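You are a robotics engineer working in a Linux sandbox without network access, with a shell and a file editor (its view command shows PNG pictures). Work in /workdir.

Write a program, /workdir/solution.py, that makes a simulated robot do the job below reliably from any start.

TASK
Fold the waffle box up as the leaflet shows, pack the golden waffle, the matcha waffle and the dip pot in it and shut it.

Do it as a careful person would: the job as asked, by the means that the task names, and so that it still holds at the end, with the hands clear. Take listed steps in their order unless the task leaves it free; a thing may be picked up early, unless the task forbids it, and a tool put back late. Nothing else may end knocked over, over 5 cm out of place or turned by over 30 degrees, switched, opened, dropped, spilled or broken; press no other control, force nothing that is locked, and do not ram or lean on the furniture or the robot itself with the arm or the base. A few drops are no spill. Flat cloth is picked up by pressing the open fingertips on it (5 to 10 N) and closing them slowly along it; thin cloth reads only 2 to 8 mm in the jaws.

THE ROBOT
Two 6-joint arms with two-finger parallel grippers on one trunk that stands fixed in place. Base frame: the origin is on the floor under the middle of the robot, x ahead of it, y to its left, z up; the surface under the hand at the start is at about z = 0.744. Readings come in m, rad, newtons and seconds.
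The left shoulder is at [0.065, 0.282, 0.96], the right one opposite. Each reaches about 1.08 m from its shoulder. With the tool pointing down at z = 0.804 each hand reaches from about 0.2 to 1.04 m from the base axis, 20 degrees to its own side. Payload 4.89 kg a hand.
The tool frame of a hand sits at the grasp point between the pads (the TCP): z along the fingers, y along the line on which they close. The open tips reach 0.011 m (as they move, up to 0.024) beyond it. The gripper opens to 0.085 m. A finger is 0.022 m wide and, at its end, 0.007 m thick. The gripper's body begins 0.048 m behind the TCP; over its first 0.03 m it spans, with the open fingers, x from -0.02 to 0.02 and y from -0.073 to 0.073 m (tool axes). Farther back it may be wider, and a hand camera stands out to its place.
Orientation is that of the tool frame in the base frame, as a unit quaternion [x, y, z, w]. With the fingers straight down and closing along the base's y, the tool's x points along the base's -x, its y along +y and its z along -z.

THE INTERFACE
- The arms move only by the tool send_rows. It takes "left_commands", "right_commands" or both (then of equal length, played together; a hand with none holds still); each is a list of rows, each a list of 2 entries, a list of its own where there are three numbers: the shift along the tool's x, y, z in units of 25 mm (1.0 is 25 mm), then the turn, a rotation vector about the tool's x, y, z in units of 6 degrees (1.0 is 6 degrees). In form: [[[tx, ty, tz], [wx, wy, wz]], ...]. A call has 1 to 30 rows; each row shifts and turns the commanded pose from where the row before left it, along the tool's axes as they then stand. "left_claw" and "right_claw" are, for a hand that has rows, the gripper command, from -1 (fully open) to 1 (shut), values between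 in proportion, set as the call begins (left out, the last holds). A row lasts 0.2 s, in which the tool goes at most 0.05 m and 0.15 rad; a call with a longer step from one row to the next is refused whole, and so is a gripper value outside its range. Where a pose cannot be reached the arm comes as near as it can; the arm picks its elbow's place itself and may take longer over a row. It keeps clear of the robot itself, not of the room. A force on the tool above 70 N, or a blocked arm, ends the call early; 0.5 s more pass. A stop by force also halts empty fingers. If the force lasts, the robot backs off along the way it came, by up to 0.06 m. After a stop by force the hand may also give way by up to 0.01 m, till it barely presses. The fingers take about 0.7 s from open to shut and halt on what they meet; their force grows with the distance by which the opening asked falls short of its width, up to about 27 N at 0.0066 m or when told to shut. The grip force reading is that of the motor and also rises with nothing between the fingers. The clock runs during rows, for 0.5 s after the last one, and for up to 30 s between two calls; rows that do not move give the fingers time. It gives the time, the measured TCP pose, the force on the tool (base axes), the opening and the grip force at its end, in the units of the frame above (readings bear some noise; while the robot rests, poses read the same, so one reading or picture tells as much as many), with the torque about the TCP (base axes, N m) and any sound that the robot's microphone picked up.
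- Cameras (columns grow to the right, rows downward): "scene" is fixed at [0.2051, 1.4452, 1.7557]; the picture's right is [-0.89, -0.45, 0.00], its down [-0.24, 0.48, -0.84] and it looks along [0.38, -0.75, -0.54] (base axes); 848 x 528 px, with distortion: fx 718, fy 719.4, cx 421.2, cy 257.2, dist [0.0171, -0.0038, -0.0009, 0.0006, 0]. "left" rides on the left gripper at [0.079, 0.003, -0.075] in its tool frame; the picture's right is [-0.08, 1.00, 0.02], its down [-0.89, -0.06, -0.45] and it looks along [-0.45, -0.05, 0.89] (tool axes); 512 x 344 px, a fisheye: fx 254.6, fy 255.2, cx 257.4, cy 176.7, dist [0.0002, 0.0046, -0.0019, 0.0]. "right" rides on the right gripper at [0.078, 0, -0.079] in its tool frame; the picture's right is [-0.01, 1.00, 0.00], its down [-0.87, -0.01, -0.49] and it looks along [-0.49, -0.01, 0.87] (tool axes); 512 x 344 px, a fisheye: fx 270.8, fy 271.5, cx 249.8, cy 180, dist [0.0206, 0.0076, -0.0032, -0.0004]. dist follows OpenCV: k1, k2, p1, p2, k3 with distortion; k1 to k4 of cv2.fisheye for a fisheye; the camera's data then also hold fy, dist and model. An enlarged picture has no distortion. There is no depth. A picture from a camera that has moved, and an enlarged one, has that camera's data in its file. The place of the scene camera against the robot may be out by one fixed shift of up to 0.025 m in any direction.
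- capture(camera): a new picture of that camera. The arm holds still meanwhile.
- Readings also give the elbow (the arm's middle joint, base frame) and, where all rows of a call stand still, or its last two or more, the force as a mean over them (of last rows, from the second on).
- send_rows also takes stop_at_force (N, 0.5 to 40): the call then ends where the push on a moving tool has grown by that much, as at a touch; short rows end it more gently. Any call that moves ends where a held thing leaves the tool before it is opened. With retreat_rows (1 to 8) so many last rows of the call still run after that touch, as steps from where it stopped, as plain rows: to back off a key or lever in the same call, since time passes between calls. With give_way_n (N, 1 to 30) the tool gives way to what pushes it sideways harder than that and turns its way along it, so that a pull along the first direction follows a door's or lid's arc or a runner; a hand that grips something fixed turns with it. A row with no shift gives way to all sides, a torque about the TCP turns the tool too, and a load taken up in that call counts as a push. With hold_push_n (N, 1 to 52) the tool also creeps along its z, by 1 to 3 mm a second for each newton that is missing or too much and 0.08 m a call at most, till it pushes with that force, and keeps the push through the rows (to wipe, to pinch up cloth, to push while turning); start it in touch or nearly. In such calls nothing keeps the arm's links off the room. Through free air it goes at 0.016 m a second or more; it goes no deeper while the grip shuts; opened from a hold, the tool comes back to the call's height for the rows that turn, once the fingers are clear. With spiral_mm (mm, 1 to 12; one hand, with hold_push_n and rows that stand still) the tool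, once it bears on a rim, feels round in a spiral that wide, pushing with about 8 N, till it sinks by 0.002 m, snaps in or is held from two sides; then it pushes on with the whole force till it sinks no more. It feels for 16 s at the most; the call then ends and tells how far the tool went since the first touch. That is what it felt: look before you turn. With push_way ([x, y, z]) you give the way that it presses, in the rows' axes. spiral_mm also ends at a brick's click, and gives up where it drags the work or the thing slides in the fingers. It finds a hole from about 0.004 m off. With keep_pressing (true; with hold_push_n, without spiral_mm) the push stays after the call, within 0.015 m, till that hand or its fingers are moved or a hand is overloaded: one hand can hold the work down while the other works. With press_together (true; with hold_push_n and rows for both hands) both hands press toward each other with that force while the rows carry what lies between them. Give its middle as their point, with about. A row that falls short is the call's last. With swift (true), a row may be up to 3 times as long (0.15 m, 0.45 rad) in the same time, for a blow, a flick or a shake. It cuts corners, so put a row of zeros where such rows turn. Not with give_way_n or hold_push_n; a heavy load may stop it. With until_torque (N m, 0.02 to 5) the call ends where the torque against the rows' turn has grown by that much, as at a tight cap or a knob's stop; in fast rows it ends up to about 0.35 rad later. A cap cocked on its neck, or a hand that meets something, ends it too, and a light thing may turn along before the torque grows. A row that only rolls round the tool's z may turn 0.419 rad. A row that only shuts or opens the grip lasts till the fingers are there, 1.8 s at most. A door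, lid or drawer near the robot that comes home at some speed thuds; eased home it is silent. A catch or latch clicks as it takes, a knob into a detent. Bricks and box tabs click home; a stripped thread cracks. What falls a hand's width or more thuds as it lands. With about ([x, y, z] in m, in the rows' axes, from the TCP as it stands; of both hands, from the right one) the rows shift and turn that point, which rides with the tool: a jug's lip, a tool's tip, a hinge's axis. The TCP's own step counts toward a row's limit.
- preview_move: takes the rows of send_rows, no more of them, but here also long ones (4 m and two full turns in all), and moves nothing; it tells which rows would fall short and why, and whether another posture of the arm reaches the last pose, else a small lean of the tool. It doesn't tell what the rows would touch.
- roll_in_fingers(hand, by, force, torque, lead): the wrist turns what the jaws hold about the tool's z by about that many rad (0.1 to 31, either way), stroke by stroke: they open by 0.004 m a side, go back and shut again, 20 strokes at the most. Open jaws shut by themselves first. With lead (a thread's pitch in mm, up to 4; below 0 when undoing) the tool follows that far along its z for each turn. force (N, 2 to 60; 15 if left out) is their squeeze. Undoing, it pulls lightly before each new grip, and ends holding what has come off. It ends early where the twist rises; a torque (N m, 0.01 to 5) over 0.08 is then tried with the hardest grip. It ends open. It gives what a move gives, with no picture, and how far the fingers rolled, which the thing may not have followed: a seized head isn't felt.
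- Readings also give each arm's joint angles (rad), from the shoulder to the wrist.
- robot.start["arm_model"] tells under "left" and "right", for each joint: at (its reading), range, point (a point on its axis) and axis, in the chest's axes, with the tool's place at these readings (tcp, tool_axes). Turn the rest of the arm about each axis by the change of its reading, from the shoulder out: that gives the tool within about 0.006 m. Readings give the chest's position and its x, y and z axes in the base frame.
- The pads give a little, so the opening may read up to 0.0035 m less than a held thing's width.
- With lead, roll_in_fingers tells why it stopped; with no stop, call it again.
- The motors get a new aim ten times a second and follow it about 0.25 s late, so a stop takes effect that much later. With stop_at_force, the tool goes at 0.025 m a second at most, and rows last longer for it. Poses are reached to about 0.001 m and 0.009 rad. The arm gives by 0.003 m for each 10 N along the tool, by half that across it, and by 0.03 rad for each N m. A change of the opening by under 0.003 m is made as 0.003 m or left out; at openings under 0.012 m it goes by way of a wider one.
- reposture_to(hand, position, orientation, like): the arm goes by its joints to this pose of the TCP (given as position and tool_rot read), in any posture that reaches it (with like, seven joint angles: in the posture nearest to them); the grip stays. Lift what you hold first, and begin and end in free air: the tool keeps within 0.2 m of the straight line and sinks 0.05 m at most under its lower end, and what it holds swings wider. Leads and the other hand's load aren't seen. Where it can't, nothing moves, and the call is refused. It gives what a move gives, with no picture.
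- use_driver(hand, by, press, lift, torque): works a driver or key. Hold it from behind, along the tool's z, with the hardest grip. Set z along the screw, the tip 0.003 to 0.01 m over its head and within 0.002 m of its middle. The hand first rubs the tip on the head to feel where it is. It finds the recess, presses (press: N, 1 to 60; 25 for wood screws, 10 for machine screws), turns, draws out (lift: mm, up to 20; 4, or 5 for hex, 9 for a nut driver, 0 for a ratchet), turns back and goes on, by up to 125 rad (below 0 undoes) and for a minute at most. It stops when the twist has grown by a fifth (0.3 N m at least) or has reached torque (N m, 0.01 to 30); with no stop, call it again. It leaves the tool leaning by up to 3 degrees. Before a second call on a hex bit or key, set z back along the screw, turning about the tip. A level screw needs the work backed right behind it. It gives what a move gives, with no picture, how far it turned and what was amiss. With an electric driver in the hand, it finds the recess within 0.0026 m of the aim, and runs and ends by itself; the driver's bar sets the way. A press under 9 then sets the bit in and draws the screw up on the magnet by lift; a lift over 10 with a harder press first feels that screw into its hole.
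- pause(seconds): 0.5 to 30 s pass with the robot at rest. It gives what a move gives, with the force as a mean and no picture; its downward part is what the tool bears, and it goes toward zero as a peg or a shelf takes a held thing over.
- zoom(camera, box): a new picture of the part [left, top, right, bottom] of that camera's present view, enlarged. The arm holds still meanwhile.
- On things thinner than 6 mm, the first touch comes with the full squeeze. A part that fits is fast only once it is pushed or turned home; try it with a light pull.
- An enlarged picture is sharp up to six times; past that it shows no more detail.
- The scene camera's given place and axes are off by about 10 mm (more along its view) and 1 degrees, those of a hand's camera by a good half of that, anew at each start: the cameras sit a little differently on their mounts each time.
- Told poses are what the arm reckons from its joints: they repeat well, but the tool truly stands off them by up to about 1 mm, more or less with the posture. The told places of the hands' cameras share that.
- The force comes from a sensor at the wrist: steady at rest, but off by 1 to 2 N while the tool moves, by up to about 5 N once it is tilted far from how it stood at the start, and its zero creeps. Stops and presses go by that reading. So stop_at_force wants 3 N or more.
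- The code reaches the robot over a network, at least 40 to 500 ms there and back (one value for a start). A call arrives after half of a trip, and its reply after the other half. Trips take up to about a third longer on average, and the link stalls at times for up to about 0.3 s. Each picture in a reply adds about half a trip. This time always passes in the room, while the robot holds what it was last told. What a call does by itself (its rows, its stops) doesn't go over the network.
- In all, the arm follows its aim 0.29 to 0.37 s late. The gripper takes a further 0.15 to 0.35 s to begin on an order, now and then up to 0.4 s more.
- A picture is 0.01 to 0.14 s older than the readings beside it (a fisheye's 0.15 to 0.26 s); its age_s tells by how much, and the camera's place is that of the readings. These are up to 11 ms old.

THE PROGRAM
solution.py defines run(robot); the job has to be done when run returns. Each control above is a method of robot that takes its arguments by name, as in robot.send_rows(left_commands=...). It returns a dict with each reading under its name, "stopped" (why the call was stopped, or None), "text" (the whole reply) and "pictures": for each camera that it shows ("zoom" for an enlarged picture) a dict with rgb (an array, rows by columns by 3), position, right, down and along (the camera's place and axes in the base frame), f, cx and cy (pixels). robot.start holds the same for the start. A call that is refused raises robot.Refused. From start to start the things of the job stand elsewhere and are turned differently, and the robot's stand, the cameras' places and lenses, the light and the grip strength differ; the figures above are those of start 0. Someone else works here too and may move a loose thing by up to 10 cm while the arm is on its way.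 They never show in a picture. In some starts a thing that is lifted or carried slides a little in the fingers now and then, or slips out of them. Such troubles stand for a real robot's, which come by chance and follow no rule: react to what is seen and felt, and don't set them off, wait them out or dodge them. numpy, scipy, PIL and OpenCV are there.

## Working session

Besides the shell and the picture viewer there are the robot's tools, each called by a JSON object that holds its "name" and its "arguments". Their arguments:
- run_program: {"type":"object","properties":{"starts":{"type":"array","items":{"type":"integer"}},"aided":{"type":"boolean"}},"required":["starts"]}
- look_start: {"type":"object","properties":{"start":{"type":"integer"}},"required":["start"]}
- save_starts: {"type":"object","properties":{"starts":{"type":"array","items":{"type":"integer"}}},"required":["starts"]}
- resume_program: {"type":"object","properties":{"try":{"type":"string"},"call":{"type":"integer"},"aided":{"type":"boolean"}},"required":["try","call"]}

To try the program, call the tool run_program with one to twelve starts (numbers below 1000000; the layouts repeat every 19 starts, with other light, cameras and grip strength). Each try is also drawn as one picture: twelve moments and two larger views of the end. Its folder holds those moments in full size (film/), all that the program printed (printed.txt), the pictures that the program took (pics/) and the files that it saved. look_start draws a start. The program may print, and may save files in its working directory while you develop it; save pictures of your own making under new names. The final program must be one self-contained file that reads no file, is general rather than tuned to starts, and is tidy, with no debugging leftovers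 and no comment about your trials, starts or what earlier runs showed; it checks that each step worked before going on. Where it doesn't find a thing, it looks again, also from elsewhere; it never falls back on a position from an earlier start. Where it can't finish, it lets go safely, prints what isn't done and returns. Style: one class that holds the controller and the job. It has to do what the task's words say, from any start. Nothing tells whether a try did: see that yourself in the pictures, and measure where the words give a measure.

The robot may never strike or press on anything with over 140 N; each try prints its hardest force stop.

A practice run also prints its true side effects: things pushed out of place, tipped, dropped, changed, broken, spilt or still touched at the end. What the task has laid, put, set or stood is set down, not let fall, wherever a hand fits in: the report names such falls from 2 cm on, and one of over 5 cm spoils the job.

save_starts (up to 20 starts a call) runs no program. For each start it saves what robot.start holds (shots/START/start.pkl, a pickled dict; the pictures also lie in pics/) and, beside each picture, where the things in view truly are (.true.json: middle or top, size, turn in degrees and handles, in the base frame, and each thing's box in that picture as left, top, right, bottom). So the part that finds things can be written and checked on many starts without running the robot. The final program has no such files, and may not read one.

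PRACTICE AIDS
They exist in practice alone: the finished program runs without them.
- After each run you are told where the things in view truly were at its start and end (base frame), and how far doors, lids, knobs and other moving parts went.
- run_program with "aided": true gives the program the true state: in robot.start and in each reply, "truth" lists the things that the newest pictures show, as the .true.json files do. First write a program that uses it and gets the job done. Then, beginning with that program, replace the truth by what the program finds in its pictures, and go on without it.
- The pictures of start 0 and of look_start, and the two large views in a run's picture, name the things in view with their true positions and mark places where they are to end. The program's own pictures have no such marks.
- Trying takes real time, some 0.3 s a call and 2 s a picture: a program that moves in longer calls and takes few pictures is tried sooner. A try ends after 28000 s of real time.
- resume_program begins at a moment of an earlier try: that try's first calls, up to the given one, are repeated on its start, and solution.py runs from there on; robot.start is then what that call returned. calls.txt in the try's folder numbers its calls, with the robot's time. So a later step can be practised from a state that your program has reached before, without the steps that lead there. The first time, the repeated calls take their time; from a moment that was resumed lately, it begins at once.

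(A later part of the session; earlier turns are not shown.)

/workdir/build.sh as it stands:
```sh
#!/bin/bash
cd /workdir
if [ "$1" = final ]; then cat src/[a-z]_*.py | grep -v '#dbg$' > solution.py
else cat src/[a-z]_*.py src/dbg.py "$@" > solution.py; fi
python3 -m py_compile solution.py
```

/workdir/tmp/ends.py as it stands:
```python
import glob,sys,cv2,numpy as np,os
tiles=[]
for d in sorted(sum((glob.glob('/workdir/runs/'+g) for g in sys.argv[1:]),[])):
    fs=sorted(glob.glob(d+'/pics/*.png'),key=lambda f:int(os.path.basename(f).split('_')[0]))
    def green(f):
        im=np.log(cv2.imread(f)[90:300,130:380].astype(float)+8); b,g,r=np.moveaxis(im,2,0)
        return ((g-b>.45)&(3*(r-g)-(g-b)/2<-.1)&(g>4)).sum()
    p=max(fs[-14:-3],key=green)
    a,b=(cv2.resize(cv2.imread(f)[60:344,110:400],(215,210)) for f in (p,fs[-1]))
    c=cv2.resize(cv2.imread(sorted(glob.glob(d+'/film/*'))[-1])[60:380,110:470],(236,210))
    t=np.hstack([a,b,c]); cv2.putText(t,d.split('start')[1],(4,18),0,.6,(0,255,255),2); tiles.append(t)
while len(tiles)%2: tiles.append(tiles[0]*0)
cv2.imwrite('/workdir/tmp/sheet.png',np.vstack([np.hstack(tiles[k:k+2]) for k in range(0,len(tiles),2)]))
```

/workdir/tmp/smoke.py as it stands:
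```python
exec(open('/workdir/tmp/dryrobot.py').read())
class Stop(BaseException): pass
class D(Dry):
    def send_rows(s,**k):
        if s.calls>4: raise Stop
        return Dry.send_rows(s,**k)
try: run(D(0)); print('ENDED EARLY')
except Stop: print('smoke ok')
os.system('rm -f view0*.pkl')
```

```bash
cd /workdir && cat tmp/o1.txt tmp/o2.txt | cut -c250-900; sed -n 15,60p src/e_fold.py; sed -n 150,215p src/e_fold.py; cat src/g_run.py
```

```text
AR R front ear 45 0 0 over 0 |break L:25/0* |roll_ L:19/0* |break move by [13.7  2.7  0.  12. ] from -17 slide L:25/0 L:14/2* (18 14 765) EAR L back ear 45 0 0 over 0 R:25/10* EAR R back ear 270 8 24 over 0 FAIL the hands have no:for it
AR L front ear 90 0 0 over 0 |break R:17/0* |roll_ R:19/0* |break L:25/7* EAR L back ear 45 0 12 over 0 L:20/4* EAR R back ear 135 0 0 over 0 L:23/0*
        return apply(inv(way.frame), self.spot(way.hand, working_spot(way, width)))[::2]

    def load(self, way):
        """(outward, upward) force on the working hand."""
        return (self.force(way.hand) @ way.frame[:3, :3])[::2]

    def feel_edge(self, way, distance, force, may_yield=False):
        """Press the outer pad on the table and against the card's edge, this far outside the crease.

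        Where the table ends close by, its height is felt on the card, and the pad stays just above it.
        Trues up the way by what is felt, and returns how far the hand aims into the card, unless that yields.
        """
        brink = abs(apply(inv(level(self.corner)) @ self.box @ way.frame, distance * X)[0]) < 16
        out, top = (distance - 9, 3) if brink else (distance + 7, 0)
        self.note('brink') if brink else 0  #dbg
        self.enter(way, (distance + 7, 70, 6), way.width)
        self.sweep(way, [(out, top + 8, 6)], way.width, stop_at_force=6)
        for up in (-2.5, -4.5, -6.5):
            self.sweep(way, [(out, top + up, 6)], way.width, step=3)
            if self.load(way)[1] > 2:
                break
        way.frame = way.frame @ rigid(np.clip(self.reached(way, way.width)[1] - top + 0.6, -2, 2) * Z)
        up = -0.4 if brink else -1.6 if self.load(way)[1] > 2 else -3
        if brink:
            self.sweep(way, [(out, 8, 6), (distance + 7, 8, 6), (distance + 7, up, 6)], way.width, step=4)
        out = distance - 2.5
        self.sweep(way, [(distance + 5, up, 6), (out, up, 6)], way.width, step=3)
        for _ in range(3):
            if self.load(way)[0] < 0.85 * force:
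                out -= min(4, (force - self.load(way)[0]) / 2.4)
                self.sweep(way, [(out, up, 6)], way.width, step=3)
        felt = self.reached(way, way.width)[0]
        if self.load(way)[0] < 0.6 * force:
            if may_yield:
                return None
            raise RuntimeError("the pad doesn't feel the card's edge")
        way.frame = way.frame @ rigid(vec(felt - distance, 0, brink))
        return felt - out

    def lifts(self, name):
        """The ways to lift a flat panel by its far edge and fold it over."""
        panel = PANELS[name]
        outs, alongs = ((panel.corners - panel.hinge) @ turn(Z, heading(panel.out))).T[:2]
        depth, ends = outs.max(), alongs[outs > outs.max() - 1]
        rows = [(depth + 7, 70, 6), (depth + 7, 0, 6), lifting(depth, 60), lifting(depth, 120), (-20, 22, 0)]
        ways = self.strokes(name, rows, 45, shifts=ends.mean() + np.ptp(ends) * vec(0, -0.27, 0.27))
        self.angles[name] = rest
        self.check(way.hand, name, 55)
        self.angles[name] = rest

    def break_wall(self, names, bends, rest):
        """Scoop up the far edge of a wall and the two panels on it, and bend them through these angles.

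        If the lid or the flap has given way instead of the back wall, an ear may have been in the wall's way:
        fold the ears again, pinch the flap and pull the wall up.
        """
        lengths = [abs(PANELS[name].corners[2, 1] - PANELS[name].hinge[1]) for name in names]
        edge = sum(lengths)
        under = [(edge - inward, up, tilt) for inward, up, tilt in (
            (3.7, 4.6, 14), (4.7, 10.6, 24), (6.7, 17.6, 36), (9.7, 23.6, 48), (15.7, 27.6, 55), (27.7, 30.6, 55))]
        arc = scooping(lengths - 21 * Z, bends)
        away = [(edge + 11, arc[0][1], 40), (edge + 11, arc[0][1] + 60, 30)]
        wall, lid, flap = (self.angles[name] for name in BACK)
        limp = names == BACK and (wall < 7 < wall + lid or flap > 22 or self.retries > 1)
        if limp:
            for side in HANDS if wall < 7 else ():
                self.fold_ear(f'{side} back ear')
            slopes = [(0, 8, 35), *np.linspace((2, 24, 35), (88, 122, 100), 14)]
            arc = [(*chain(*zip(lengths - 17 * Z, angles)), 90 - angles[2]) for angles in slopes]
        ways = self.strokes(names[0], [(edge + 7, 70, 6), (edge + 7, 0, 6), *under[2::2], *arc[::-4], *away], 45)
        way = self.team_up(ways, ON_FLOOR, **dict(zip(names, bends[-1])))
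        self.feel_edge(way, edge, 11 + 3 * self.retries, may_yield=limp)
        self.angles.update(zip(names, rest))
        self.sweep(way, under, 45)
        if limp:
            self.run_path(way.hand, stroke(way, under[-1:], 20), 20, wait=3)
            self.sweep(way, arc[:1])
            with self.pinching(way.hand, 45):
                self.sweep(way, arc + arc[:3:-1], step=20, stop_at_force=15)
            self.sweep(way, away[1:], 45, step=20)
        else:
            self.sweep(way, arc, 45, step=20)
            self.sweep(way, arc[::-1] + away, 45, step=20)
        self.check(way.hand, names[0], 17, *(BACK if limp else ()))

    def rolling(self):
        """Stroke rows that stand the front wall up by its inner wall and bend that over, from where they are now."""
        def row(wall, bend, tilt):
            return *chain((53.1, wall), (6.7, wall + 0.45 * bend), (45, wall + bend), (1.5, wall + bend - 90),
                          (11, -tilt)), tilt

        wall, bend = self.angles['front wall'], self.angles['wall top'] + self.angles['inner wall']
        if wall > 78:
            return [(-36, 110, 4), (-36, 70, 4)]
        if bend > 55:
            return [(90, 125, 30), *(row(*stage) for stage in np.linspace((wall - 18, bend - 12, 30), (85, 122, 4), 8))]
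        stages = (33, 18, 50), (50, 24, 42), (62, 32, 34), (70, 42, 26), (76, 57, 18), (81, 75, 10), (84, 92, 4)
        return [(130, 110, 30), (130, 40, 35), (96.5, 36, 50), *(row(*stage) for stage in stages)]

    def roll_front(self, names):
        """Stand the front wall up, roll it over the ears and push its tabs into their slots."""
        over = self.rolling()
        down = [(-36, 57, 4), (-40, 45, 4), (-41, 33, 2), (-39, 22, 0), (-35, 14, -4), (-29, 14, -4)]
        ways = self.strokes('front wall', over[::2] + down[2::2] + [(-10, 8, -4)], 0, rolls=(0, 180))
        way = self.team_up(ways, ON_FLOOR, **dict(zip(names, (88, 50, 60))))
        self.bear_down(OTHER[way.hand], 40)
        self.enter(way, over[0])
        self.angles.update(zip(names, (48, 50, 35)))
        self.sweep(way, over[1:], step=20)
        self.sweep(way, [row for row in down if row[1] < over[-1][1]], step=5)
        if getattr(self, 'sabotage', 0) and not self.retries: raise RuntimeError('sabotage')  #dbg
        # The tabs rub on the floor: push them over it with a lift, then ease off and draw them down.

    # ------------------------------------------------------------------ the job

    def back_off(self):
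        """Take both hands away from the work, the one that holds the box last."""
        for hand in HANDS:
            if not self.holder or hand != self.holder.hand:
                with suppress(RuntimeError):
                    if self.spot(hand)[2] < 110:
                        self.lift_off(hand)
                with suppress(RuntimeError):
                    self.park(hand)
        self.let_go()

    def attempt(self, step, subject, *arguments):
        """Do a step; if it goes wrong, back off, see how things stand and try again."""
        self.subject = subject
        for self.retries in range(4):
            self.note('STEP', step.__name__, subject)  #dbg
            try:
                if self.retries:
                    self.back_off()
                    self.park('right')
                    self.inspect('left', *(name for name in np.ravel(subject) if name in PANELS))
                return step(subject, *arguments)
            except RuntimeError as error:
                self.note('TROUBLE', error)  #dbg
                trouble = error
        raise trouble

    def steps(self):
        """The leaflet's folds in its order, then the packing and the lid."""
        near, far = self.near, OTHER[self.near]
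        sides = sorted((near + ' side', far + ' side'),
                       key=lambda name: -min(15, self.pair(self.lifts(name), ON_FLOOR, {name: 151}, -40).score))
        return [*((self.fold_up, name, ON_FLOOR, 151, 12) for name in sides),
                *((self.fold_ear, f'{side} {end} ear') for end in ('back', 'front') for side in (far, near)),
                (self.break_wall, FRONT, [(15, 7, 15), (72, 12, 15)], (33, 3, 8)),
                (self.roll_front, FRONT),
                (self.break_wall, BACK, [(15, 5, 12), (66, 5, 15), (90, 25, 15)], (30, 5, 12)),
                *((self.fold_up, side + ' wing', ON_LID, 161, 6) for side in (near, far)),
                (self.fold_up, 'flap', ON_LID),
                *((step, name) for name in FOODS[:2] for step in (self.pack, self.push_aside)),
                (self.pack, FOODS[2]),
                (self.draw_in, FOODS[2]),
                (self.raise_lid, BACK),
                (self.shut, BACK)]

    def run(self):
        """Do the job and leave the hands clear; tell what isn't done, if anything."""
        undone = []
        try:
            self.survey()
            undone = self.steps()
            while undone:
                self.attempt(*undone[0])
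                del undone[0]
        except RuntimeError as error:
            words = [f"{step.__name__.replace('_', ' ')} ({', '.join(np.ravel(subject))})"
                     for step, subject, *_ in undone]
            print(f"Gave up because {error}. Not done: {'; '.join(words) or 'the whole job'}.")
        with suppress(RuntimeError):
            self.back_off()


def run(robot):
    WaffleBoxJob(robot).run()
```

```bash
cd /workdir && ./build.sh final && python3 tmp/smoke.py; grep -c '.\{121,\}' solution.py; grep -c 'dbg' solution.py; cp solution.py tmp/final_082.py; rm -rf tmp/src_082; cp -r src tmp/src_082; wc solution.py
```

```text
smoke ok
0
0
  1925  12586 104684 solution.py
```

{"name": "run_program", "arguments": {"starts": [205,4321,209,210,211,212,213,214,215,216,217,218]}}

```text
start 205: the program ran to its end; ended at 2457 s after 901 calls; force stops 0; side effects: none; picture: runs/082_start205/film.png
truly, at the start (base frame, m): waffle box middle [0.809, 0.232, 0.736], turned 155.0 degrees; golden waffle middle [0.966, -0.262, 0.746], turned 3.0 degrees; waffle box inside top [0.808, 0.231, 0.738], turned 155.0 degrees; matcha waffle middle [0.824, -0.238, 0.746], turned 96.0 degrees; dip pot middle [0.939, -0.057, 0.746], turned -75.0 degrees; waffle box right side middle [0.701, 0.281, 0.736], turned to 0.0 degrees (shut 90.0, open 0.0); waffle box right back ear middle [0.659, 0.188, 0.736], turned to 0.0 degrees (shut 90.0, open 0.0); waffle box lid flap middle [0.686, -0.036, 0.736], turned to 0.0 degrees (shut 90.0, open 0.0); waffle box right front ear middle [0.744, 0.375, 0.736], turned to -0.0 degrees (shut 90.0, open 0.0); waffle box back wall middle [0.766, 0.138, 0.736], turned to -0.0 degrees (shut 90.0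, open 0.0); waffle box right lid wing middle [0.626, 0.091, 0.736], turned to 0.0 degrees (shut 90.0, open 0.0); waffle box front wall middle [0.852, 0.326, 0.736], turned to -0.0 degrees (shut 90.0, open 0.0); waffle box wall top middle [0.864, 0.353, 0.736], turned to -0.0 degrees (shut 90.0, open 0.0); waffle box left lid wing middle [0.821, 0.002, 0.736], turned to 0.0 degrees (shut 90.0, open 0.0); waffle box lid middle [0.725, 0.049, 0.736], turned to -0.0 degrees (shut 90.0, open 0.0); waffle box inner wall middle [0.876, 0.38, 0.736], turned to -0.0 degrees (shut 90.0, open 0.0)
truly, at the end (base frame, m): waffle box middle [0.719, 0.307, 0.736], turned -167.0 degrees; golden waffle middle [0.777, 0.317, 0.749], turned -78.0 degrees; waffle box inside top [0.72, 0.305, 0.738], turned -167.0 degrees; matcha waffle middle [0.733, 0.307, 0.749], turned 102.0 degrees; dip pot middle [0.686, 0.296, 0.749], turned -73.0 degrees
truly, parts that move: waffle box right side turns from 90 (shut) to 0 (open) degrees: 0 at the start, 0 to 148.9 on the way, 90.1 at the end; waffle box right back ear turns from 90 (shut) to 0 (open) degrees: 0 at the start, -37.4 to 149.4 on the way, 89.5 at the end; waffle box lid flap turns from 90 (shut) to 0 (open) degrees: 0 at the start, 0 to 113.3 on the way, 86.6 at the end; waffle box right front ear turns from 90 (shut) to 0 (open) degrees: -0 at the start, -37.4 to 143.8 on the way, 89.6 at the end; waffle box back wall turns from 90 (shut) to 0 (open) degrees: -0 at the start, -0 to 90.5 on the way, 87.7 at the end; waffle box right lid wing turns from 90 (shut) to 0 (open) degrees: 0 at the start, 0 to 161.5 on the way, 94.1 at the end; waffle box front wall turns from 90 (shut) to 0 (open) degrees: -0 at the start, -0 to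 90.5 on the way, 89.5 at the end; waffle box wall top turns from 90 (shut) to 0 (open) degrees: -0 at the start, -0 to 97.3 on the way, 81.1 at the end

start 4321: the program ran to its end; ended at 2827 s after 933 calls; force stops 0; side effects: none; picture: runs/082_start4321/film.png
truly, at the start (base frame, m): waffle box middle [0.786, 0.224, 0.746], turned 158.0 degrees; golden waffle middle [0.871, -0.254, 0.755], turned 86.0 degrees; waffle box inside top [0.785, 0.223, 0.748], turned 158.0 degrees; matcha waffle middle [0.767, -0.463, 0.755], turned 103.0 degrees; dip pot middle [0.854, -0.369, 0.757], turned 35.0 degrees; waffle box right back ear middle [0.638, 0.173, 0.746], turned to 0.0 degrees (shut 90.0, open 0.0); waffle box right lid wing middle [0.61, 0.074, 0.746], turned to 0.0 degrees (shut 90.0, open 0.0); waffle box right side middle [0.676, 0.268, 0.746], turned to 0.0 degrees (shut 90.0, open 0.0); waffle box lid middle [0.711, 0.037, 0.746], turned to -0.0 degrees (shut 90.0, open 0.0); waffle box back wall middle [0.747, 0.128, 0.746], turned to -0.0 degrees (shut 90.0, open 0.0); waffle box lid flap middle [0.676, -0.049, 0.746], turned to 0.0 degrees (shut 90.0, open 0.0); waffle box right front ear middle [0.714, 0.363, 0.746], turned to -0.0 degrees (shut 90.0, open 0.0)
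truly, at the end (base frame, m): waffle box middle [0.731, 0.201, 0.746], turned -177.0 degrees; golden waffle middle [0.786, 0.201, 0.758], turned -87.0 degrees; waffle box inside top [0.731, 0.199, 0.748], turned -177.0 degrees; matcha waffle middle [0.737, 0.198, 0.758], turned 93.0 degrees
truly, parts that move: waffle box right back ear turns from 90 (shut) to 0 (open) degrees: 0 at the start, -39.8 to 150.7 on the way, 89.5 at the end; waffle box right lid wing turns from 90 (shut) to 0 (open) degrees: 0 at the start, 0 to 162.9 on the way, 96.1 at the end; waffle box right side turns from 90 (shut) to 0 (open) degrees: 0 at the start, 0 to 149.5 on the way, 89.8 at the end; waffle box lid turns from 90 (shut) to 0 (open) degrees: -0 at the start, -0.1 to 92.6 on the way, 92.6 at the end; waffle box back wall turns from 90 (shut) to 0 (open) degrees: -0 at the start, -0.1 to 90.5 on the way, 87.6 at the end; waffle box lid flap turns from 90 (shut) to 0 (open) degrees: 0 at the start, 0 to 116.5 on the way, 87.2 at the end; waffle box right front ear turns from 90 (shut) to 0 (open) degrees: -0 at the start, -39.8 to 144.5 on the way, 89.6 at the end; waffle box left back ear turns from 90 (shut) to 0 (open) degrees: 0 at the start, -43.7 to 149.9 on the way, 89.5 at the end

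start 209: the program ran to its end; ended at 2660 s after 844 calls; force stops 1, the hardest at 70 N; side effects: none; picture: runs/082_start209/film.png
truly, at the start (base frame, m): waffle box middle [0.749, 0.22, 0.745], turned -37.0 degrees; golden waffle middle [0.756, -0.267, 0.753], turned 115.0 degrees; waffle box inside top [0.75, 0.221, 0.747], turned -37.0 degrees; matcha waffle middle [0.92, -0.294, 0.753], turned 57.0 degrees; dip pot middle [0.829, -0.084, 0.756], turned 126.0 degrees; waffle box left front ear middle [0.593, 0.209, 0.745], turned to -0.0 degrees (shut 90.0, open 0.0); waffle box inner wall middle [0.651, 0.09, 0.745], turned to -0.0 degrees (shut 90.0, open 0.0); waffle box wall top middle [0.669, 0.114, 0.745], turned to -0.0 degrees (shut 90.0, open 0.0); waffle box front wall middle [0.687, 0.137, 0.745], turned to -0.0 degrees (shut 90.0, open 0.0); waffle box left side middle [0.655, 0.291, 0.745], turned to -0.0 degrees (shut 90.0, open 0.0); waffle box left back ear middle [0.717, 0.373, 0.745], turned to 0.0 degrees (shut 90.0, open 0.0); waffle box right front ear middle [0.781, 0.067, 0.745], turned to -0.0 degrees (shut 90.0, open 0.0); waffle box back wall middle [0.812, 0.302, 0.745], turned to -0.0 degrees (shut 90.0, open 0.0); waffle box right side middle [0.843, 0.148, 0.745], turned to -0.0 degrees (shut 90.0, open 0.0)
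truly, at the end (base frame, m): 
truly, parts that move: waffle box left front ear turns from 90 (shut) to 0 (open) degrees: -0 at the start, -36.7 to 144.8 on the way, 89.6 at the end; waffle box inner wall turns from 90 (shut) to 0 (open) degrees: -0 at the start, -0 to 108.8 on the way, 97.8 at the end; waffle box wall top turns from 90 (shut) to 0 (open) degrees: -0 at the start, -0 to 97 on the way, 81.4 at the end; waffle box front wall turns from 90 (shut) to 0 (open) degrees: -0 at the start, -0 to 90.5 on the way, 89.5 at the end; waffle box left side turns from 90 (shut) to 0 (open) degrees: -0 at the start, -0 to 148.8 on the way, 90.2 at the end; waffle box left back ear turns from 90 (shut) to 0 (open) degrees: 0 at the start, -36.6 to 150.4 on the way, 89.5 at the end; waffle box right front ear turns from 90 (shut) to 0 (open) degrees: -0 at the start, -43.5 to 145.5 on the way, 89.6 at the end; waffle box back wall turns from 90 (shut) to 0 (open) degrees: -0 at the start, -0.2 to 90.5 on the way, 87.7 at the end

start 210: the program ran to its end; ended at 3128 s after 1290 calls; force stops 0; side effects: none; picture: runs/082_start210/film.png
truly, at the start (base frame, m): waffle box middle [0.839, 0.011, 0.742], turned 169.0 degrees; golden waffle middle [0.869, -0.385, 0.75], turned -44.0 degrees; waffle box inside top [0.839, 0.009, 0.744], turned 169.0 degrees; matcha waffle middle [0.648, -0.347, 0.75], turned 113.0 degrees; dip pot middle [0.958, -0.382, 0.753], turned 70.0 degrees; waffle box right side middle [0.723, 0.034, 0.742], turned to -0.0 degrees (shut 90.0, open 0.0); waffle box right front ear middle [0.743, 0.134, 0.742], turned to -0.0 degrees (shut 90.0, open 0.0); waffle box right back ear middle [0.704, -0.067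, 0.742], turned to 0.0 degrees (shut 90.0, open 0.0); waffle box right lid wing middle [0.695, -0.169, 0.742], turned to 0.0 degrees (shut 90.0, open 0.0)
truly, at the end (base frame, m): waffle box middle [0.704, 0.158, 0.742], turned 169.0 degrees; golden waffle middle [0.757, 0.147, 0.753], turned -100.0 degrees; waffle box inside top [0.704, 0.157, 0.744], turned 169.0 degrees; matcha waffle middle [0.709, 0.157, 0.753], turned 80.0 degrees
truly, parts that move: waffle box right side turns from 90 (shut) to 0 (open) degrees: -0 at the start, -0 to 149.3 on the way, 89.8 at the end; waffle box right front ear turns from 90 (shut) to 0 (open) degrees: -0 at the start, -38.7 to 144.5 on the way, 89.6 at the end; waffle box right back ear turns from 90 (shut) to 0 (open) degrees: 0 at the start, -38.6 to 151.4 on the way, 89.5 at the end; waffle box right lid wing turns from 90 (shut) to 0 (open) degrees: 0 at the start, 0 to 161.3 on the way, 95.1 at the end; waffle box back wall turns from 90 (shut) to 0 (open) degrees: -0 at the start, -0.4 to 90.5 on the way, 87.6 at the end; waffle box lid turns from 90 (shut) to 0 (open) degrees: 0 at the start, -0.1 to 91.5 on the way, 91.5 at the end; waffle box left back ear turns from 90 (shut) to 0 (open) degrees: 0 at the start, -41.2 to 151.5 on the way, 89.6 at the end; waffle box left side turns from 90 (shut) to 0 (open) degrees: -0 at the start, -0 to 149.9 on the way, 89.6 at the end

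start 211: the program ran to its end; ended at 2586 s after 917 calls; force stops 0; side effects: none; picture: runs/082_start211/film.png
truly, at the start (base frame, m): waffle box middle [0.812, 0.155, 0.75], turned 7.0 degrees; golden waffle middle [1.043, 0.084, 0.758], turned -103.0 degrees; waffle box inside top [0.812, 0.157, 0.751], turned 7.0 degrees; matcha waffle middle [0.925, -0.134, 0.758], turned -170.0 degrees; dip pot middle [1.045, -0.147, 0.76], turned 116.0 degrees; waffle box left front ear middle [0.707, 0.039, 0.75], turned to -0.0 degrees (shut 90.0, open 0.0); waffle box inner wall middle [0.831, -0.006, 0.75], turned to -0.0 degrees (shut 90.0, open 0.0); waffle box left back ear middle [0.683, 0.243, 0.75], turned to 0.0 degrees (shut 90.0, open 0.0); waffle box wall top middle [0.828, 0.023, 0.75], turned to -0.0 degrees (shut 90.0, open 0.0); waffle box left lid wing middle [0.681, 0.346, 0.75], turned to 0.0 degrees (shut 90.0, open 0.0); waffle box front wall middle [0.824, 0.053, 0.75], turned to -0.0 degrees (shut 90.0, open 0.0); waffle box left side middle [0.695, 0.141, 0.75], turned to -0.0 degrees (shut 90.0, open 0.0); waffle box back wall middle [0.8, 0.258, 0.75], turned to -0.0 degrees (shut 90.0, open 0.0); waffle box lid middle [0.788, 0.355, 0.75], turned to 0.0 degrees (shut 90.0, open 0.0)
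truly, at the end (base frame, m): 
truly, parts that move: waffle box left front ear turns from 90 (shut) to 0 (open) degrees: -0 at the start, -36.4 to 146.9 on the way, 89.6 at the end; waffle box inner wall turns from 90 (shut) to 0 (open) degrees: -0 at the start, -0 to 109.9 on the way, 98.2 at the end; waffle box left back ear turns from 90 (shut) to 0 (open) degrees: 0 at the start, -36.3 to 150.1 on the way, 89.5 at the end; waffle box wall top turns from 90 (shut) to 0 (open) degrees: -0 at the start, -0 to 96.1 on the way, 80.9 at the end; waffle box left lid wing turns from 90 (shut) to 0 (open) degrees: 0 at the start, 0 to 161.6 on the way, 95.9 at the end; waffle box front wall turns from 90 (shut) to 0 (open) degrees: -0 at the start, -0 to 90.5 on the way, 89.5 at the end; waffle box left side turns from 90 (shut) to 0 (open) degrees: -0 at the start, -0 to 148.7 on the way, 89.9 at the end; waffle box back wall turns from 90 (shut) to 0 (open) degrees: -0 at the start, -0.3 to 90.5 on the way, 87.6 at the end

start 212: the program ran to its end; ended at 2332 s after 933 calls; force stops 0; side effects: wb dip broken; picture: runs/082_start212/film.png
truly, at the start (base frame, m): waffle box middle [0.778, -0.195, 0.75], turned -24.0 degrees; golden waffle middle [0.896, -0.475, 0.758], turned 78.0 degrees; waffle box inside top [0.778, -0.194, 0.751], turned -24.0 degrees; matcha waffle middle [0.69, -0.541, 0.758], turned 29.0 degrees; dip pot middle [0.605, -0.415, 0.76], turned 6.0 degrees; waffle box left side middle [0.67, -0.146, 0.75], turned to -0.0 degrees (shut 90.0, open 0.0); waffle box left back ear middle [0.713, -0.053, 0.75], turned to 0.0 degrees (shut 90.0, open 0.0); waffle box left front ear middle [0.628, -0.24, 0.75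], turned to -0.0 degrees (shut 90.0, open 0.0); waffle box inner wall middle [0.71, -0.343, 0.75], turned to -0.0 degrees (shut 90.0, open 0.0); waffle box left lid wing middle [0.765, 0.035, 0.75], turned to 0.0 degrees (shut 90.0, open 0.0); waffle box wall top middle [0.723, -0.316, 0.75], turned to -0.0 degrees (shut 90.0, open 0.0); waffle box back wall middle [0.82, -0.101, 0.75], turned to -0.0 degrees (shut 90.0, open 0.0); waffle box front wall middle [0.735, -0.289, 0.75], turned to -0.0 degrees (shut 90.0, open 0.0)
truly, at the end (base frame, m): waffle box middle [0.715, -0.046, 0.75], turned -10.0 degrees
truly, parts that move: waffle box left side turns from 90 (shut) to 0 (open) degrees: -0 at the start, -0 to 147.9 on the way, 90.3 at the end; waffle box left back ear turns from 90 (shut) to 0 (open) degrees: 0 at the start, -33 to 150.5 on the way, 89.5 at the end; waffle box left front ear turns from 90 (shut) to 0 (open) degrees: -0 at the start, -33 to 144.4 on the way, 89.6 at the end; waffle box inner wall turns from 90 (shut) to 0 (open) degrees: -0 at the start, -0 to 109.3 on the way, 97.9 at the end; waffle box left lid wing turns from 90 (shut) to 0 (open) degrees: 0 at the start, 0 to 163.5 on the way, 96.1 at the end; waffle box wall top turns from 90 (shut) to 0 (open) degrees: -0 at the start, -0 to 97.3 on the way, 81.2 at the end; waffle box back wall turns from 90 (shut) to 0 (open) degrees: -0 at the start, -0 to 90.5 on the way, 87.6 at the end; waffle box front wall turns from 90 (shut) to 0 (open) degrees: -0 at the start, -0 to 90.6 on the way, 89.5 at the end

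start 213: the program ran to its end; ended at 2551 s after 969 calls; force stops 0; side effects: none; picture: runs/082_start213/film.png
truly, at the start (base frame, m): waffle box middle [0.775, 0.021, 0.743], turned -175.0 degrees; golden waffle middle [0.71, -0.399, 0.752], turned -164.0 degrees; waffle box inside top [0.775, 0.019, 0.744], turned -175.0 degrees; matcha waffle middle [0.868, -0.502, 0.752], turned 32.0 degrees; dip pot middle [0.893, -0.363, 0.754], turned -135.0 degrees; waffle box right front ear middle [0.647, 0.112, 0.743], turned to -0.0 degrees (shut 90.0, open 0.0); waffle box right side middle [0.657, 0.01, 0.743], turned to -0.0 degrees (shut 90.0, open 0.0); waffle box front wall middle [0.765, 0.124, 0.743], turned to -0.0 degrees (shut 90.0, open 0.0); waffle box right back ear middle [0.667, -0.092, 0.743], turned to 0.0 degrees (shut 90.0, open 0.0); waffle box right lid wing middle [0.687, -0.193, 0.743], turned to 0.0 degrees (shut 90.0, open 0.0); waffle box wall top middle [0.762, 0.154, 0.743], turned to -0.0 degrees (shut 90.0, open 0.0); waffle box inner wall middle [0.759, 0.183, 0.743], turned to -0.0 degrees (shut 90.0, open 0.0); waffle box lid flap middle [0.803, -0.272, 0.743], turned to 0.0 degrees (shut 90.0, open 0.0); waffle box back wall middle [0.785, -0.082, 0.743], turned to -0.0 degrees (shut 90.0, open 0.0); waffle box lid middle [0.794, -0.179, 0.743], turned to 0.0 degrees (shut 90.0, open 0.0)
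truly, at the end (base frame, m): waffle box middle [0.708, 0.146, 0.743], turned -180.0 degrees; golden waffle middle [0.761, 0.149, 0.755], turned -90.0 degrees; waffle box inside top [0.708, 0.145, 0.744], turned -180.0 degrees; matcha waffle middle [0.71, 0.144, 0.755], turned 90.0 degrees; dip pot middle [0.659, 0.145, 0.757], turned -135.0 degrees
truly, parts that move: waffle box right front ear turns from 90 (shut) to 0 (open) degrees: -0 at the start, -38.2 to 144.4 on the way, 89.6 at the end; waffle box right side turns from 90 (shut) to 0 (open) degrees: -0 at the start, -0 to 149.1 on the way, 89.8 at the end; waffle box front wall turns from 90 (shut) to 0 (open) degrees: -0 at the start, -0 to 90.5 on the way, 89.5 at the end; waffle box right back ear turns from 90 (shut) to 0 (open) degrees: 0 at the start, -38.2 to 147.1 on the way, 89.5 at the end; waffle box right lid wing turns from 90 (shut) to 0 (open) degrees: 0 at the start, 0 to 160.9 on the way, 95.3 at the end; waffle box wall top turns from 90 (shut) to 0 (open) degrees: -0 at the start, -0 to 97.1 on the way, 85.8 at the end; waffle box inner wall turns from 90 (shut) to 0 (open) degrees: -0 at the start, -0 to 108.9 on the way, 93.4 at the end; waffle box lid flap turns from 90 (shut) to 0 (open) degrees: 0 at the start, 0 to 113.9 on the way, 86.9 at the end

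start 214: the program ran to its end; ended at 2210 s after 729 calls; force stops 0; side effects: none; picture: runs/082_start214/film.png
truly, at the start (base frame, m): waffle box middle [0.829, 0.152, 0.736], turned 31.0 degrees; golden waffle middle [0.919, -0.22, 0.743], turned 135.0 degrees; waffle box inside top [0.828, 0.154, 0.737], turned 31.0 degrees; matcha waffle middle [1.05, -0.296, 0.743], turned -68.0 degrees; dip pot middle [0.762, -0.253, 0.746], turned 42.0 degrees; waffle box left lid wing middle [0.633, 0.274, 0.736], turned to 0.0 degrees (shut 90.0, open 0.0); waffle box left back ear middle [0.675, 0.18, 0.736], turned to 0.0 degrees (shut 90.0, open 0.0); waffle box left side middle [0.727, 0.092, 0.736], turned to -0.0 degrees (shut 90.0, open 0.0); waffle box lid middle [0.727, 0.325, 0.736], turned to 0.0 degrees (shut 90.0, open 0.0); waffle box left front ear middle [0.779, 0.004, 0.736], turned to -0.0 degrees (shut 90.0, open 0.0); waffle box lid flap middle [0.679, 0.406, 0.736], turned to 0.0 degrees (shut 90.0, open 0.0); waffle box back wall middle [0.776, 0.241, 0.736], turned to -0.0 degrees (shut 90.0, open 0.0)
truly, at the end (base frame, m): 
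truly, parts that move: waffle box left lid wing turns from 90 (shut) to 0 (open) degrees: 0 at the start, 0 to 162.1 on the way, 95.4 at the end; waffle box left back ear turns from 90 (shut) to 0 (open) degrees: 0 at the start, -37.3 to 148.6 on the way, 89.6 at the end; waffle box left side turns from 90 (shut) to 0 (open) degrees: -0 at the start, -0 to 149 on the way, 89.2 at the end; waffle box lid turns from 90 (shut) to 0 (open) degrees: 0 at the start, 0 to 90.6 on the way, 90.6 at the end; waffle box left front ear turns from 90 (shut) to 0 (open) degrees: -0 at the start, -37.4 to 144.5 on the way, 89.6 at the end; waffle box lid flap turns from 90 (shut) to 0 (open) degrees: 0 at the start, 0 to 114.3 on the way, 89.6 at the end; waffle box back wall turns from 90 (shut) to 0 (open) degrees: -0 at the start, -0 to 90.5 on the way, 89.6 at the end; waffle box right back ear turns from 90 (shut) to 0 (open) degrees: 0 at the start, -37.5 to 149.7 on the way, 89.6 at the end

start 215: the program ran to its end; ended at 2474 s after 950 calls; force stops 0; side effects: none; picture: runs/082_start215/film.png
truly, at the start (base frame, m): waffle box middle [0.777, 0.012, 0.733], turned -2.0 degrees; golden waffle middle [0.903, -0.308, 0.742], turned -7.0 degrees; waffle box inside top [0.777, 0.013, 0.735], turned -2.0 degrees; matcha waffle middle [0.721, -0.436, 0.742], turned 64.0 degrees; dip pot middle [0.868, -0.399, 0.745], turned 68.0 degrees; waffle box left side middle [0.659, 0.017, 0.733], turned to -0.0 degrees (shut 90.0, open 0.0); waffle box left back ear middle [0.663, 0.119, 0.733], turned to 0.0 degrees (shut 90.0, open 0.0); waffle box back wall middle [0.781, 0.115, 0.733], turned to -0.0 degrees (shut 90.0, open 0.0); waffle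 box left front ear middle [0.655, -0.086, 0.733], turned to -0.0 degrees (shut 90.0, open 0.0); waffle box left lid wing middle [0.678, 0.22, 0.733], turned to 0.0 degrees (shut 90.0, open 0.0); waffle box front wall middle [0.772, -0.091, 0.733], turned to -0.0 degrees (shut 90.0, open 0.0); waffle box lid middle [0.785, 0.213, 0.733], turned to 0.0 degrees (shut 90.0, open 0.0); waffle box wall top middle [0.771, -0.121, 0.733], turned to -0.0 degrees (shut 90.0, open 0.0); waffle box inner wall middle [0.77, -0.151, 0.733], turned to -0.0 degrees (shut 90.0, open 0.0); waffle box right side middle [0.895, 0.007, 0.733], turned to -0.0 degrees (shut 90.0, open 0.0); waffle box right back ear middle [0.899, 0.109, 0.733], turned to 0.0 degrees (shut 90.0, open 0.0)
truly, at the end (base frame, m): 
truly, parts that move: waffle box left side turns from 90 (shut) to 0 (open) degrees: -0 at the start, -0 to 145.6 on the way, 90.2 at the end; waffle box left back ear turns from 90 (shut) to 0 (open) degrees: 0 at the start, -26.2 to 148.7 on the way, 89.5 at the end; waffle box back wall turns from 90 (shut) to 0 (open) degrees: -0 at the start, -0.1 to 90.5 on the way, 87.6 at the end; waffle box left front ear turns from 90 (shut) to 0 (open) degrees: -0 at the start, -26.2 to 144.1 on the way, 89.6 at the end; waffle box left lid wing turns from 90 (shut) to 0 (open) degrees: 0 at the start, 0 to 162.7 on the way, 96.3 at the end; waffle box front wall turns from 90 (shut) to 0 (open) degrees: -0 at the start, -0 to 90.6 on the way, 89.5 at the end; waffle box lid turns from 90 (shut) to 0 (open) degrees: 0 at the start, -0.1 to 92.6 on the way, 92.6 at the end; waffle box wall top turns from 90 (shut) to 0 (open) degrees: -0 at the start, -0 to 97.4 on the way, 83.2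 at the end

start 216: the program ran to its end; ended at 2561 s after 906 calls; force stops 1, the hardest at 70 N; side effects: none; picture: runs/082_start216/film.png
truly, at the start (base frame, m): waffle box middle [0.702, 0.353, 0.734], turned 53.0 degrees; golden waffle middle [0.917, 0.234, 0.742], turned 174.0 degrees; waffle box inside top [0.7, 0.354, 0.736], turned 53.0 degrees; matcha waffle middle [0.884, 0.067, 0.742], turned 32.0 degrees; dip pot middle [0.964, 0.033, 0.744], turned -9.0 degrees; waffle box lid middle [0.542, 0.475, 0.734], turned to 0.0 degrees (shut 90.0, open 0.0); waffle box back wall middle [0.62, 0.416, 0.734], turned to -0.0 degrees (shut 90.0, open 0.0); waffle box right lid wing middle [0.604, 0.562, 0.734], turned to 0.0 degrees (shut 90.0, open 0.0); waffle box right back ear middle [0.692, 0.509, 0.734], turned to 0.0 degrees (shut 90.0, open 0.0); waffle box left lid wing middle [0.474, 0.392, 0.734], turned to 0.0 degrees (shut 90.0, open 0.0); waffle box lid flap middle [0.468, 0.532, 0.734], turned to 0.0 degrees (shut 90.0, open 0.0); waffle box left back ear middle [0.549, 0.321, 0.734], turned to 0.0 degrees (shut 90.0, open 0.0); waffle box right side middle [0.773, 0.447, 0.734], turned to -0.0 degrees (shut 90.0, open 0.0); waffle box left side middle [0.63, 0.259, 0.734], turned to 0.0 degrees (shut 90.0, open 0.0); waffle box front wall middle [0.784, 0.29, 0.734], turned to -0.0 degrees (shut 90.0, open 0.0); waffle box right front ear middle [0.855, 0.384, 0.734], turned to -0.0 degrees (shut 90.0, open 0.0)
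truly, at the end (base frame, m): 
truly, parts that move: waffle box lid turns from 90 (shut) to 0 (open) degrees: 0 at the start, -0.1 to 91.5 on the way, 91.5 at the end; waffle box back wall turns from 90 (shut) to 0 (open) degrees: -0 at the start, -0.3 to 90.5 on the way, 87.6 at the end; waffle box right lid wing turns from 90 (shut) to 0 (open) degrees: 0 at the start, 0 to 159.4 on the way, 88.7 at the end; waffle box right back ear turns from 90 (shut) to 0 (open) degrees: 0 at the start, -45.5 to 148.3 on the way, 89.5 at the end; waffle box left lid wing turns from 90 (shut) to 0 (open) degrees: 0 at the start, -0.2 to 164.2 on the way, 96.4 at the end; waffle box lid flap turns from 90 (shut) to 0 (open) degrees: 0 at the start, 0 to 117.2 on the way, 88.1 at the end; waffle box left back ear turns from 90 (shut) to 0 (open) degrees: 0 at the start, -44.4 to 150.6 on the way, 89.5 at the end; waffle box right side turns from 90 (shut) to 0 (open) degrees: -0 at the start, -0 to 151.1 on the way, 89.7 at the end

start 217: the program ran to its end; ended at 2534 s after 1001 calls; force stops 0; side effects: none; picture: runs/082_start217/film.png
truly, at the start (base frame, m): waffle box middle [0.786, 0.224, 0.746], turned 158.0 degrees; golden waffle middle [0.871, -0.254, 0.755], turned 86.0 degrees; waffle box inside top [0.785, 0.222, 0.748], turned 158.0 degrees; matcha waffle middle [0.767, -0.464, 0.755], turned 103.0 degrees; dip pot middle [0.854, -0.369, 0.757], turned 35.0 degrees; waffle box right back ear middle [0.638, 0.173, 0.746], turned to 0.0 degrees (shut 90.0, open 0.0); waffle box right side middle [0.676, 0.268, 0.746], turned to 0.0 degrees (shut 90.0, open 0.0); waffle box back wall middle [0.747, 0.128, 0.746], turned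 to -0.0 degrees (shut 90.0, open 0.0); waffle box right lid wing middle [0.61, 0.074, 0.746], turned to 0.0 degrees (shut 90.0, open 0.0); waffle box right front ear middle [0.714, 0.363, 0.746], turned to -0.0 degrees (shut 90.0, open 0.0); waffle box lid middle [0.711, 0.037, 0.746], turned to -0.0 degrees (shut 90.0, open 0.0); waffle box front wall middle [0.824, 0.32, 0.746], turned to -0.0 degrees (shut 90.0, open 0.0); waffle box wall top middle [0.835, 0.348, 0.746], turned to -0.0 degrees (shut 90.0, open 0.0); waffle box inner wall middle [0.846, 0.375, 0.746], turned to -0.0 degrees (shut 90.0, open 0.0); waffle box left back ear middle [0.857, 0.085, 0.746], turned to 0.0 degrees (shut 90.0, open 0.0); waffle box left side middle [0.895, 0.18, 0.746], turned to -0.0 degrees (shut 90.0, open 0.0)
truly, at the end (base frame, m): waffle box middle [0.726, 0.227, 0.746], turned -179.0 degrees; golden waffle middle [0.78, 0.224, 0.758], turned -89.0 degrees; waffle box inside top [0.726, 0.225, 0.748], turned -179.0 degrees; matcha waffle middle [0.732, 0.224, 0.758], turned 91.0 degrees; dip pot middle [0.678, 0.225, 0.76], turned 64.0 degrees
truly, parts that move: waffle box right back ear turns from 90 (shut) to 0 (open) degrees: 0 at the start, -37.5 to 149.9 on the way, 89.5 at the end; waffle box right side turns from 90 (shut) to 0 (open) degrees: 0 at the start, 0 to 149 on the way, 89.6 at the end; waffle box back wall turns from 90 (shut) to 0 (open) degrees: -0 at the start, -0.3 to 90.5 on the way, 87.5 at the end; waffle box right lid wing turns from 90 (shut) to 0 (open) degrees: 0 at the start, 0 to 160.9 on the way, 94.6 at the end; waffle box right front ear turns from 90 (shut) to 0 (open) degrees: -0 at the start, -37.5 to 144.3 on the way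, 89.6 at the end; waffle box lid turns from 90 (shut) to 0 (open) degrees: -0 at the start, -0.4 to 91.2 on the way, 91.2 at the end; waffle box front wall turns from 90 (shut) to 0 (open) degrees: -0 at the start, -0 to 90.5 on the way, 89.5 at the end; waffle box wall top turns from 90 (shut) to 0 (open) degrees: -0 at the start, -0 to 96.6 on the way, 80.8 at the end

start 218: the program ran to its end; ended at 2639 s after 981 calls; force stops 0; side effects: none; picture: runs/082_start218/film.png
truly, at the start (base frame, m): waffle box middle [0.703, 0.255, 0.742], turned 20.0 degrees; golden waffle middle [1.013, -0.119, 0.751], turned -70.0 degrees; waffle box inside top [0.703, 0.257, 0.744], turned 20.0 degrees; matcha waffle middle [0.846, -0.094, 0.751], turned 73.0 degrees; dip pot middle [0.951, 0.035, 0.752], turned 44.0 degrees; waffle box lid middle [0.634, 0.444, 0.742], turned to 0.0 degrees (shut 90.0, open 0.0); waffle box back wall middle [0.667, 0.352, 0.742], turned to -0.0 degrees (shut 90.0, open 0.0); waffle box left lid wing middle [0.532, 0.41, 0.742], turned to 0.0 degrees (shut 90.0, open 0.0); waffle box lid flap middle [0.601, 0.532, 0.742], turned to 0.0 degrees (shut 90.0, open 0.0); waffle box right lid wing middle [0.733, 0.484, 0.742], turned to 0.0 degrees (shut 90.0, open 0.0); waffle box left back ear middle [0.557, 0.311, 0.742], turned to 0.0 degrees (shut 90.0, open 0.0); waffle box right back ear middle [0.778, 0.392, 0.742], turned to 0.0 degrees (shut 90.0, open 0.0); waffle box left side middle [0.592, 0.215, 0.742], turned to -0.0 degrees (shut 90.0, open 0.0); waffle box right side middle [0.814, 0.296, 0.742], turned to -0.0 degrees (shut 90.0, open 0.0); waffle box front wall middle [0.739, 0.158, 0.742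], turned to -0.0 degrees (shut 90.0, open 0.0); waffle box left front ear middle [0.628, 0.118, 0.742], turned to -0.0 degrees (shut 90.0, open 0.0)
truly, at the end (base frame, m): waffle box middle [0.71, 0.229, 0.742], turned 44.0 degrees
truly, parts that move: waffle box lid turns from 90 (shut) to 0 (open) degrees: 0 at the start, 0 to 91.2 on the way, 91.2 at the end; waffle box back wall turns from 90 (shut) to 0 (open) degrees: -0 at the start, -0.3 to 90.5 on the way, 87.5 at the end; waffle box left lid wing turns from 90 (shut) to 0 (open) degrees: 0 at the start, 0 to 160.2 on the way, 95 at the end; waffle box lid flap turns from 90 (shut) to 0 (open) degrees: 0 at the start, 0 to 116.8 on the way, 88.4 at the end; waffle box right lid wing turns from 90 (shut) to 0 (open) degrees: 0 at the start, 0 to 158.6 on the way, 89.3 at the end; waffle box left back ear turns from 90 (shut) to 0 (open) degrees: 0 at the start, -32 to 149.7 on the way, 89.5 at the end; waffle box right back ear turns from 90 (shut) to 0 (open) degrees: 0 at the start, -39.5 to 148.8 on the way, 89.5 at the end; waffle box left side turns from 90 (shut) to 0 (open) degrees: -0 at the start, -0 to 147.8 on the way, 89.8 at the end
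```

```bash
cd /workdir; for d in runs/082_*; do echo "$d: $(cat $d/printed.txt | head -c 400)"; done; python3 tmp/ends.py '082*'; cat tmp/cp.py; python3 tmp/cp.py '082*'
```

```text
runs/082_start205: 
runs/082_start209: 
runs/082_start210: 
runs/082_start211: 
runs/082_start212: 
runs/082_start213: 
runs/082_start214: 
runs/082_start215: 
runs/082_start216: 
runs/082_start217: 
runs/082_start218: 
runs/082_start4321: 
import glob,sys,re
for d in sorted(sum((glob.glob('/workdir/runs/'+g) for g in sys.argv[1:]),[])):
    L=[l.split() for l in open(d+'/calls.txt')]
    s=''.join(l[3][0] for l in L)
    out=[]
    for m in re.finditer(r'c([sp]+)',s):
        g=m[1]
        if g.count('ssp')>=1 and 'ppppp' in g:
            g=g.replace('ppppp','T').replace('pppp','F').replace('ssp','.').replace('ssT','t').replace('sF','Q')
            out.append('%d:%s'%(m.start()+1,g))
    print(d.split('start')[1],' '.join(out))
205 446:ss........tQQQ 509:ss..........t.tQQssQ 611:sst........tsQQQ 682:sst........t...tQQsQ 791:ss...t.tQsQssssssss
209 476:ss...t.........tQQssQ 592:ss............ttttQQsQ 713:ss....t..t...tQsQsssssss
210 473:ss.........t...tQQstpppssss 560:ss............tQQsssss 631:ss..............tQQsssssssssss 714:ss.........t..tQQsQ 791:ss......t.....t.t.tQQsQ 915:ss.t.........t.ttttQQstpppssssssssssssss 1039:ss..t.t........tQQssQ 1154:ss............tQsQssssssss
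211 457:ss......tQQsQ 512:ss...t..tQQsQ 599:ss.tt..t.....tQQsQ 684:ss......t...tQQQ 782:sstt......ttQssQssssssss
212 432:ss....t.tQQssQ 521:ss........tt..ttQQsQ 609:ss............tQQsQ 712:ss.t...tt.tst..............tttttQQssssssss
213 485:ss..........t....tQQsQ 612:ss..t..t.t..t..t.tQQQ 737:ss...t.....tttQQssQ 845:ss.......tQsQssssssss
214 429:ss.......tQQssQ 524:ss........tQQssQ 612:ss.......tQssQsssssssss
215 473:ss.........ttsQQsQ 570:ss....t....t.....ttsQsTpppsssss 670:ss.......t.t...t..tQQssQ 798:ss.....t.......t.tQssQssssssss
216 549:ss...t..ttQQQ 638:ss..t...........ttQQsQ 751:ss..t....t..tQsQssssssss
217 497:ss.....t....t.tttQQssQ 621:ss.t..tt...........tQQQ 720:ss..t.....t.tt.tQQsQ 842:sst..........tt.tQssQssssssss
218 445:ss..t....t..t...tQQsQ 540:ss.....tQQQ 617:ss.....t.........tttsQQtpppssssssssssss 735:ss..............tttQQsQ 875:ss....tQsQsssssssss
4321 479:ss..........tttQQssQ 591:ss................tQQsQ 676:ss...........tt.ttsQQsQ 799:ss...t.....tQssQssssssss
```

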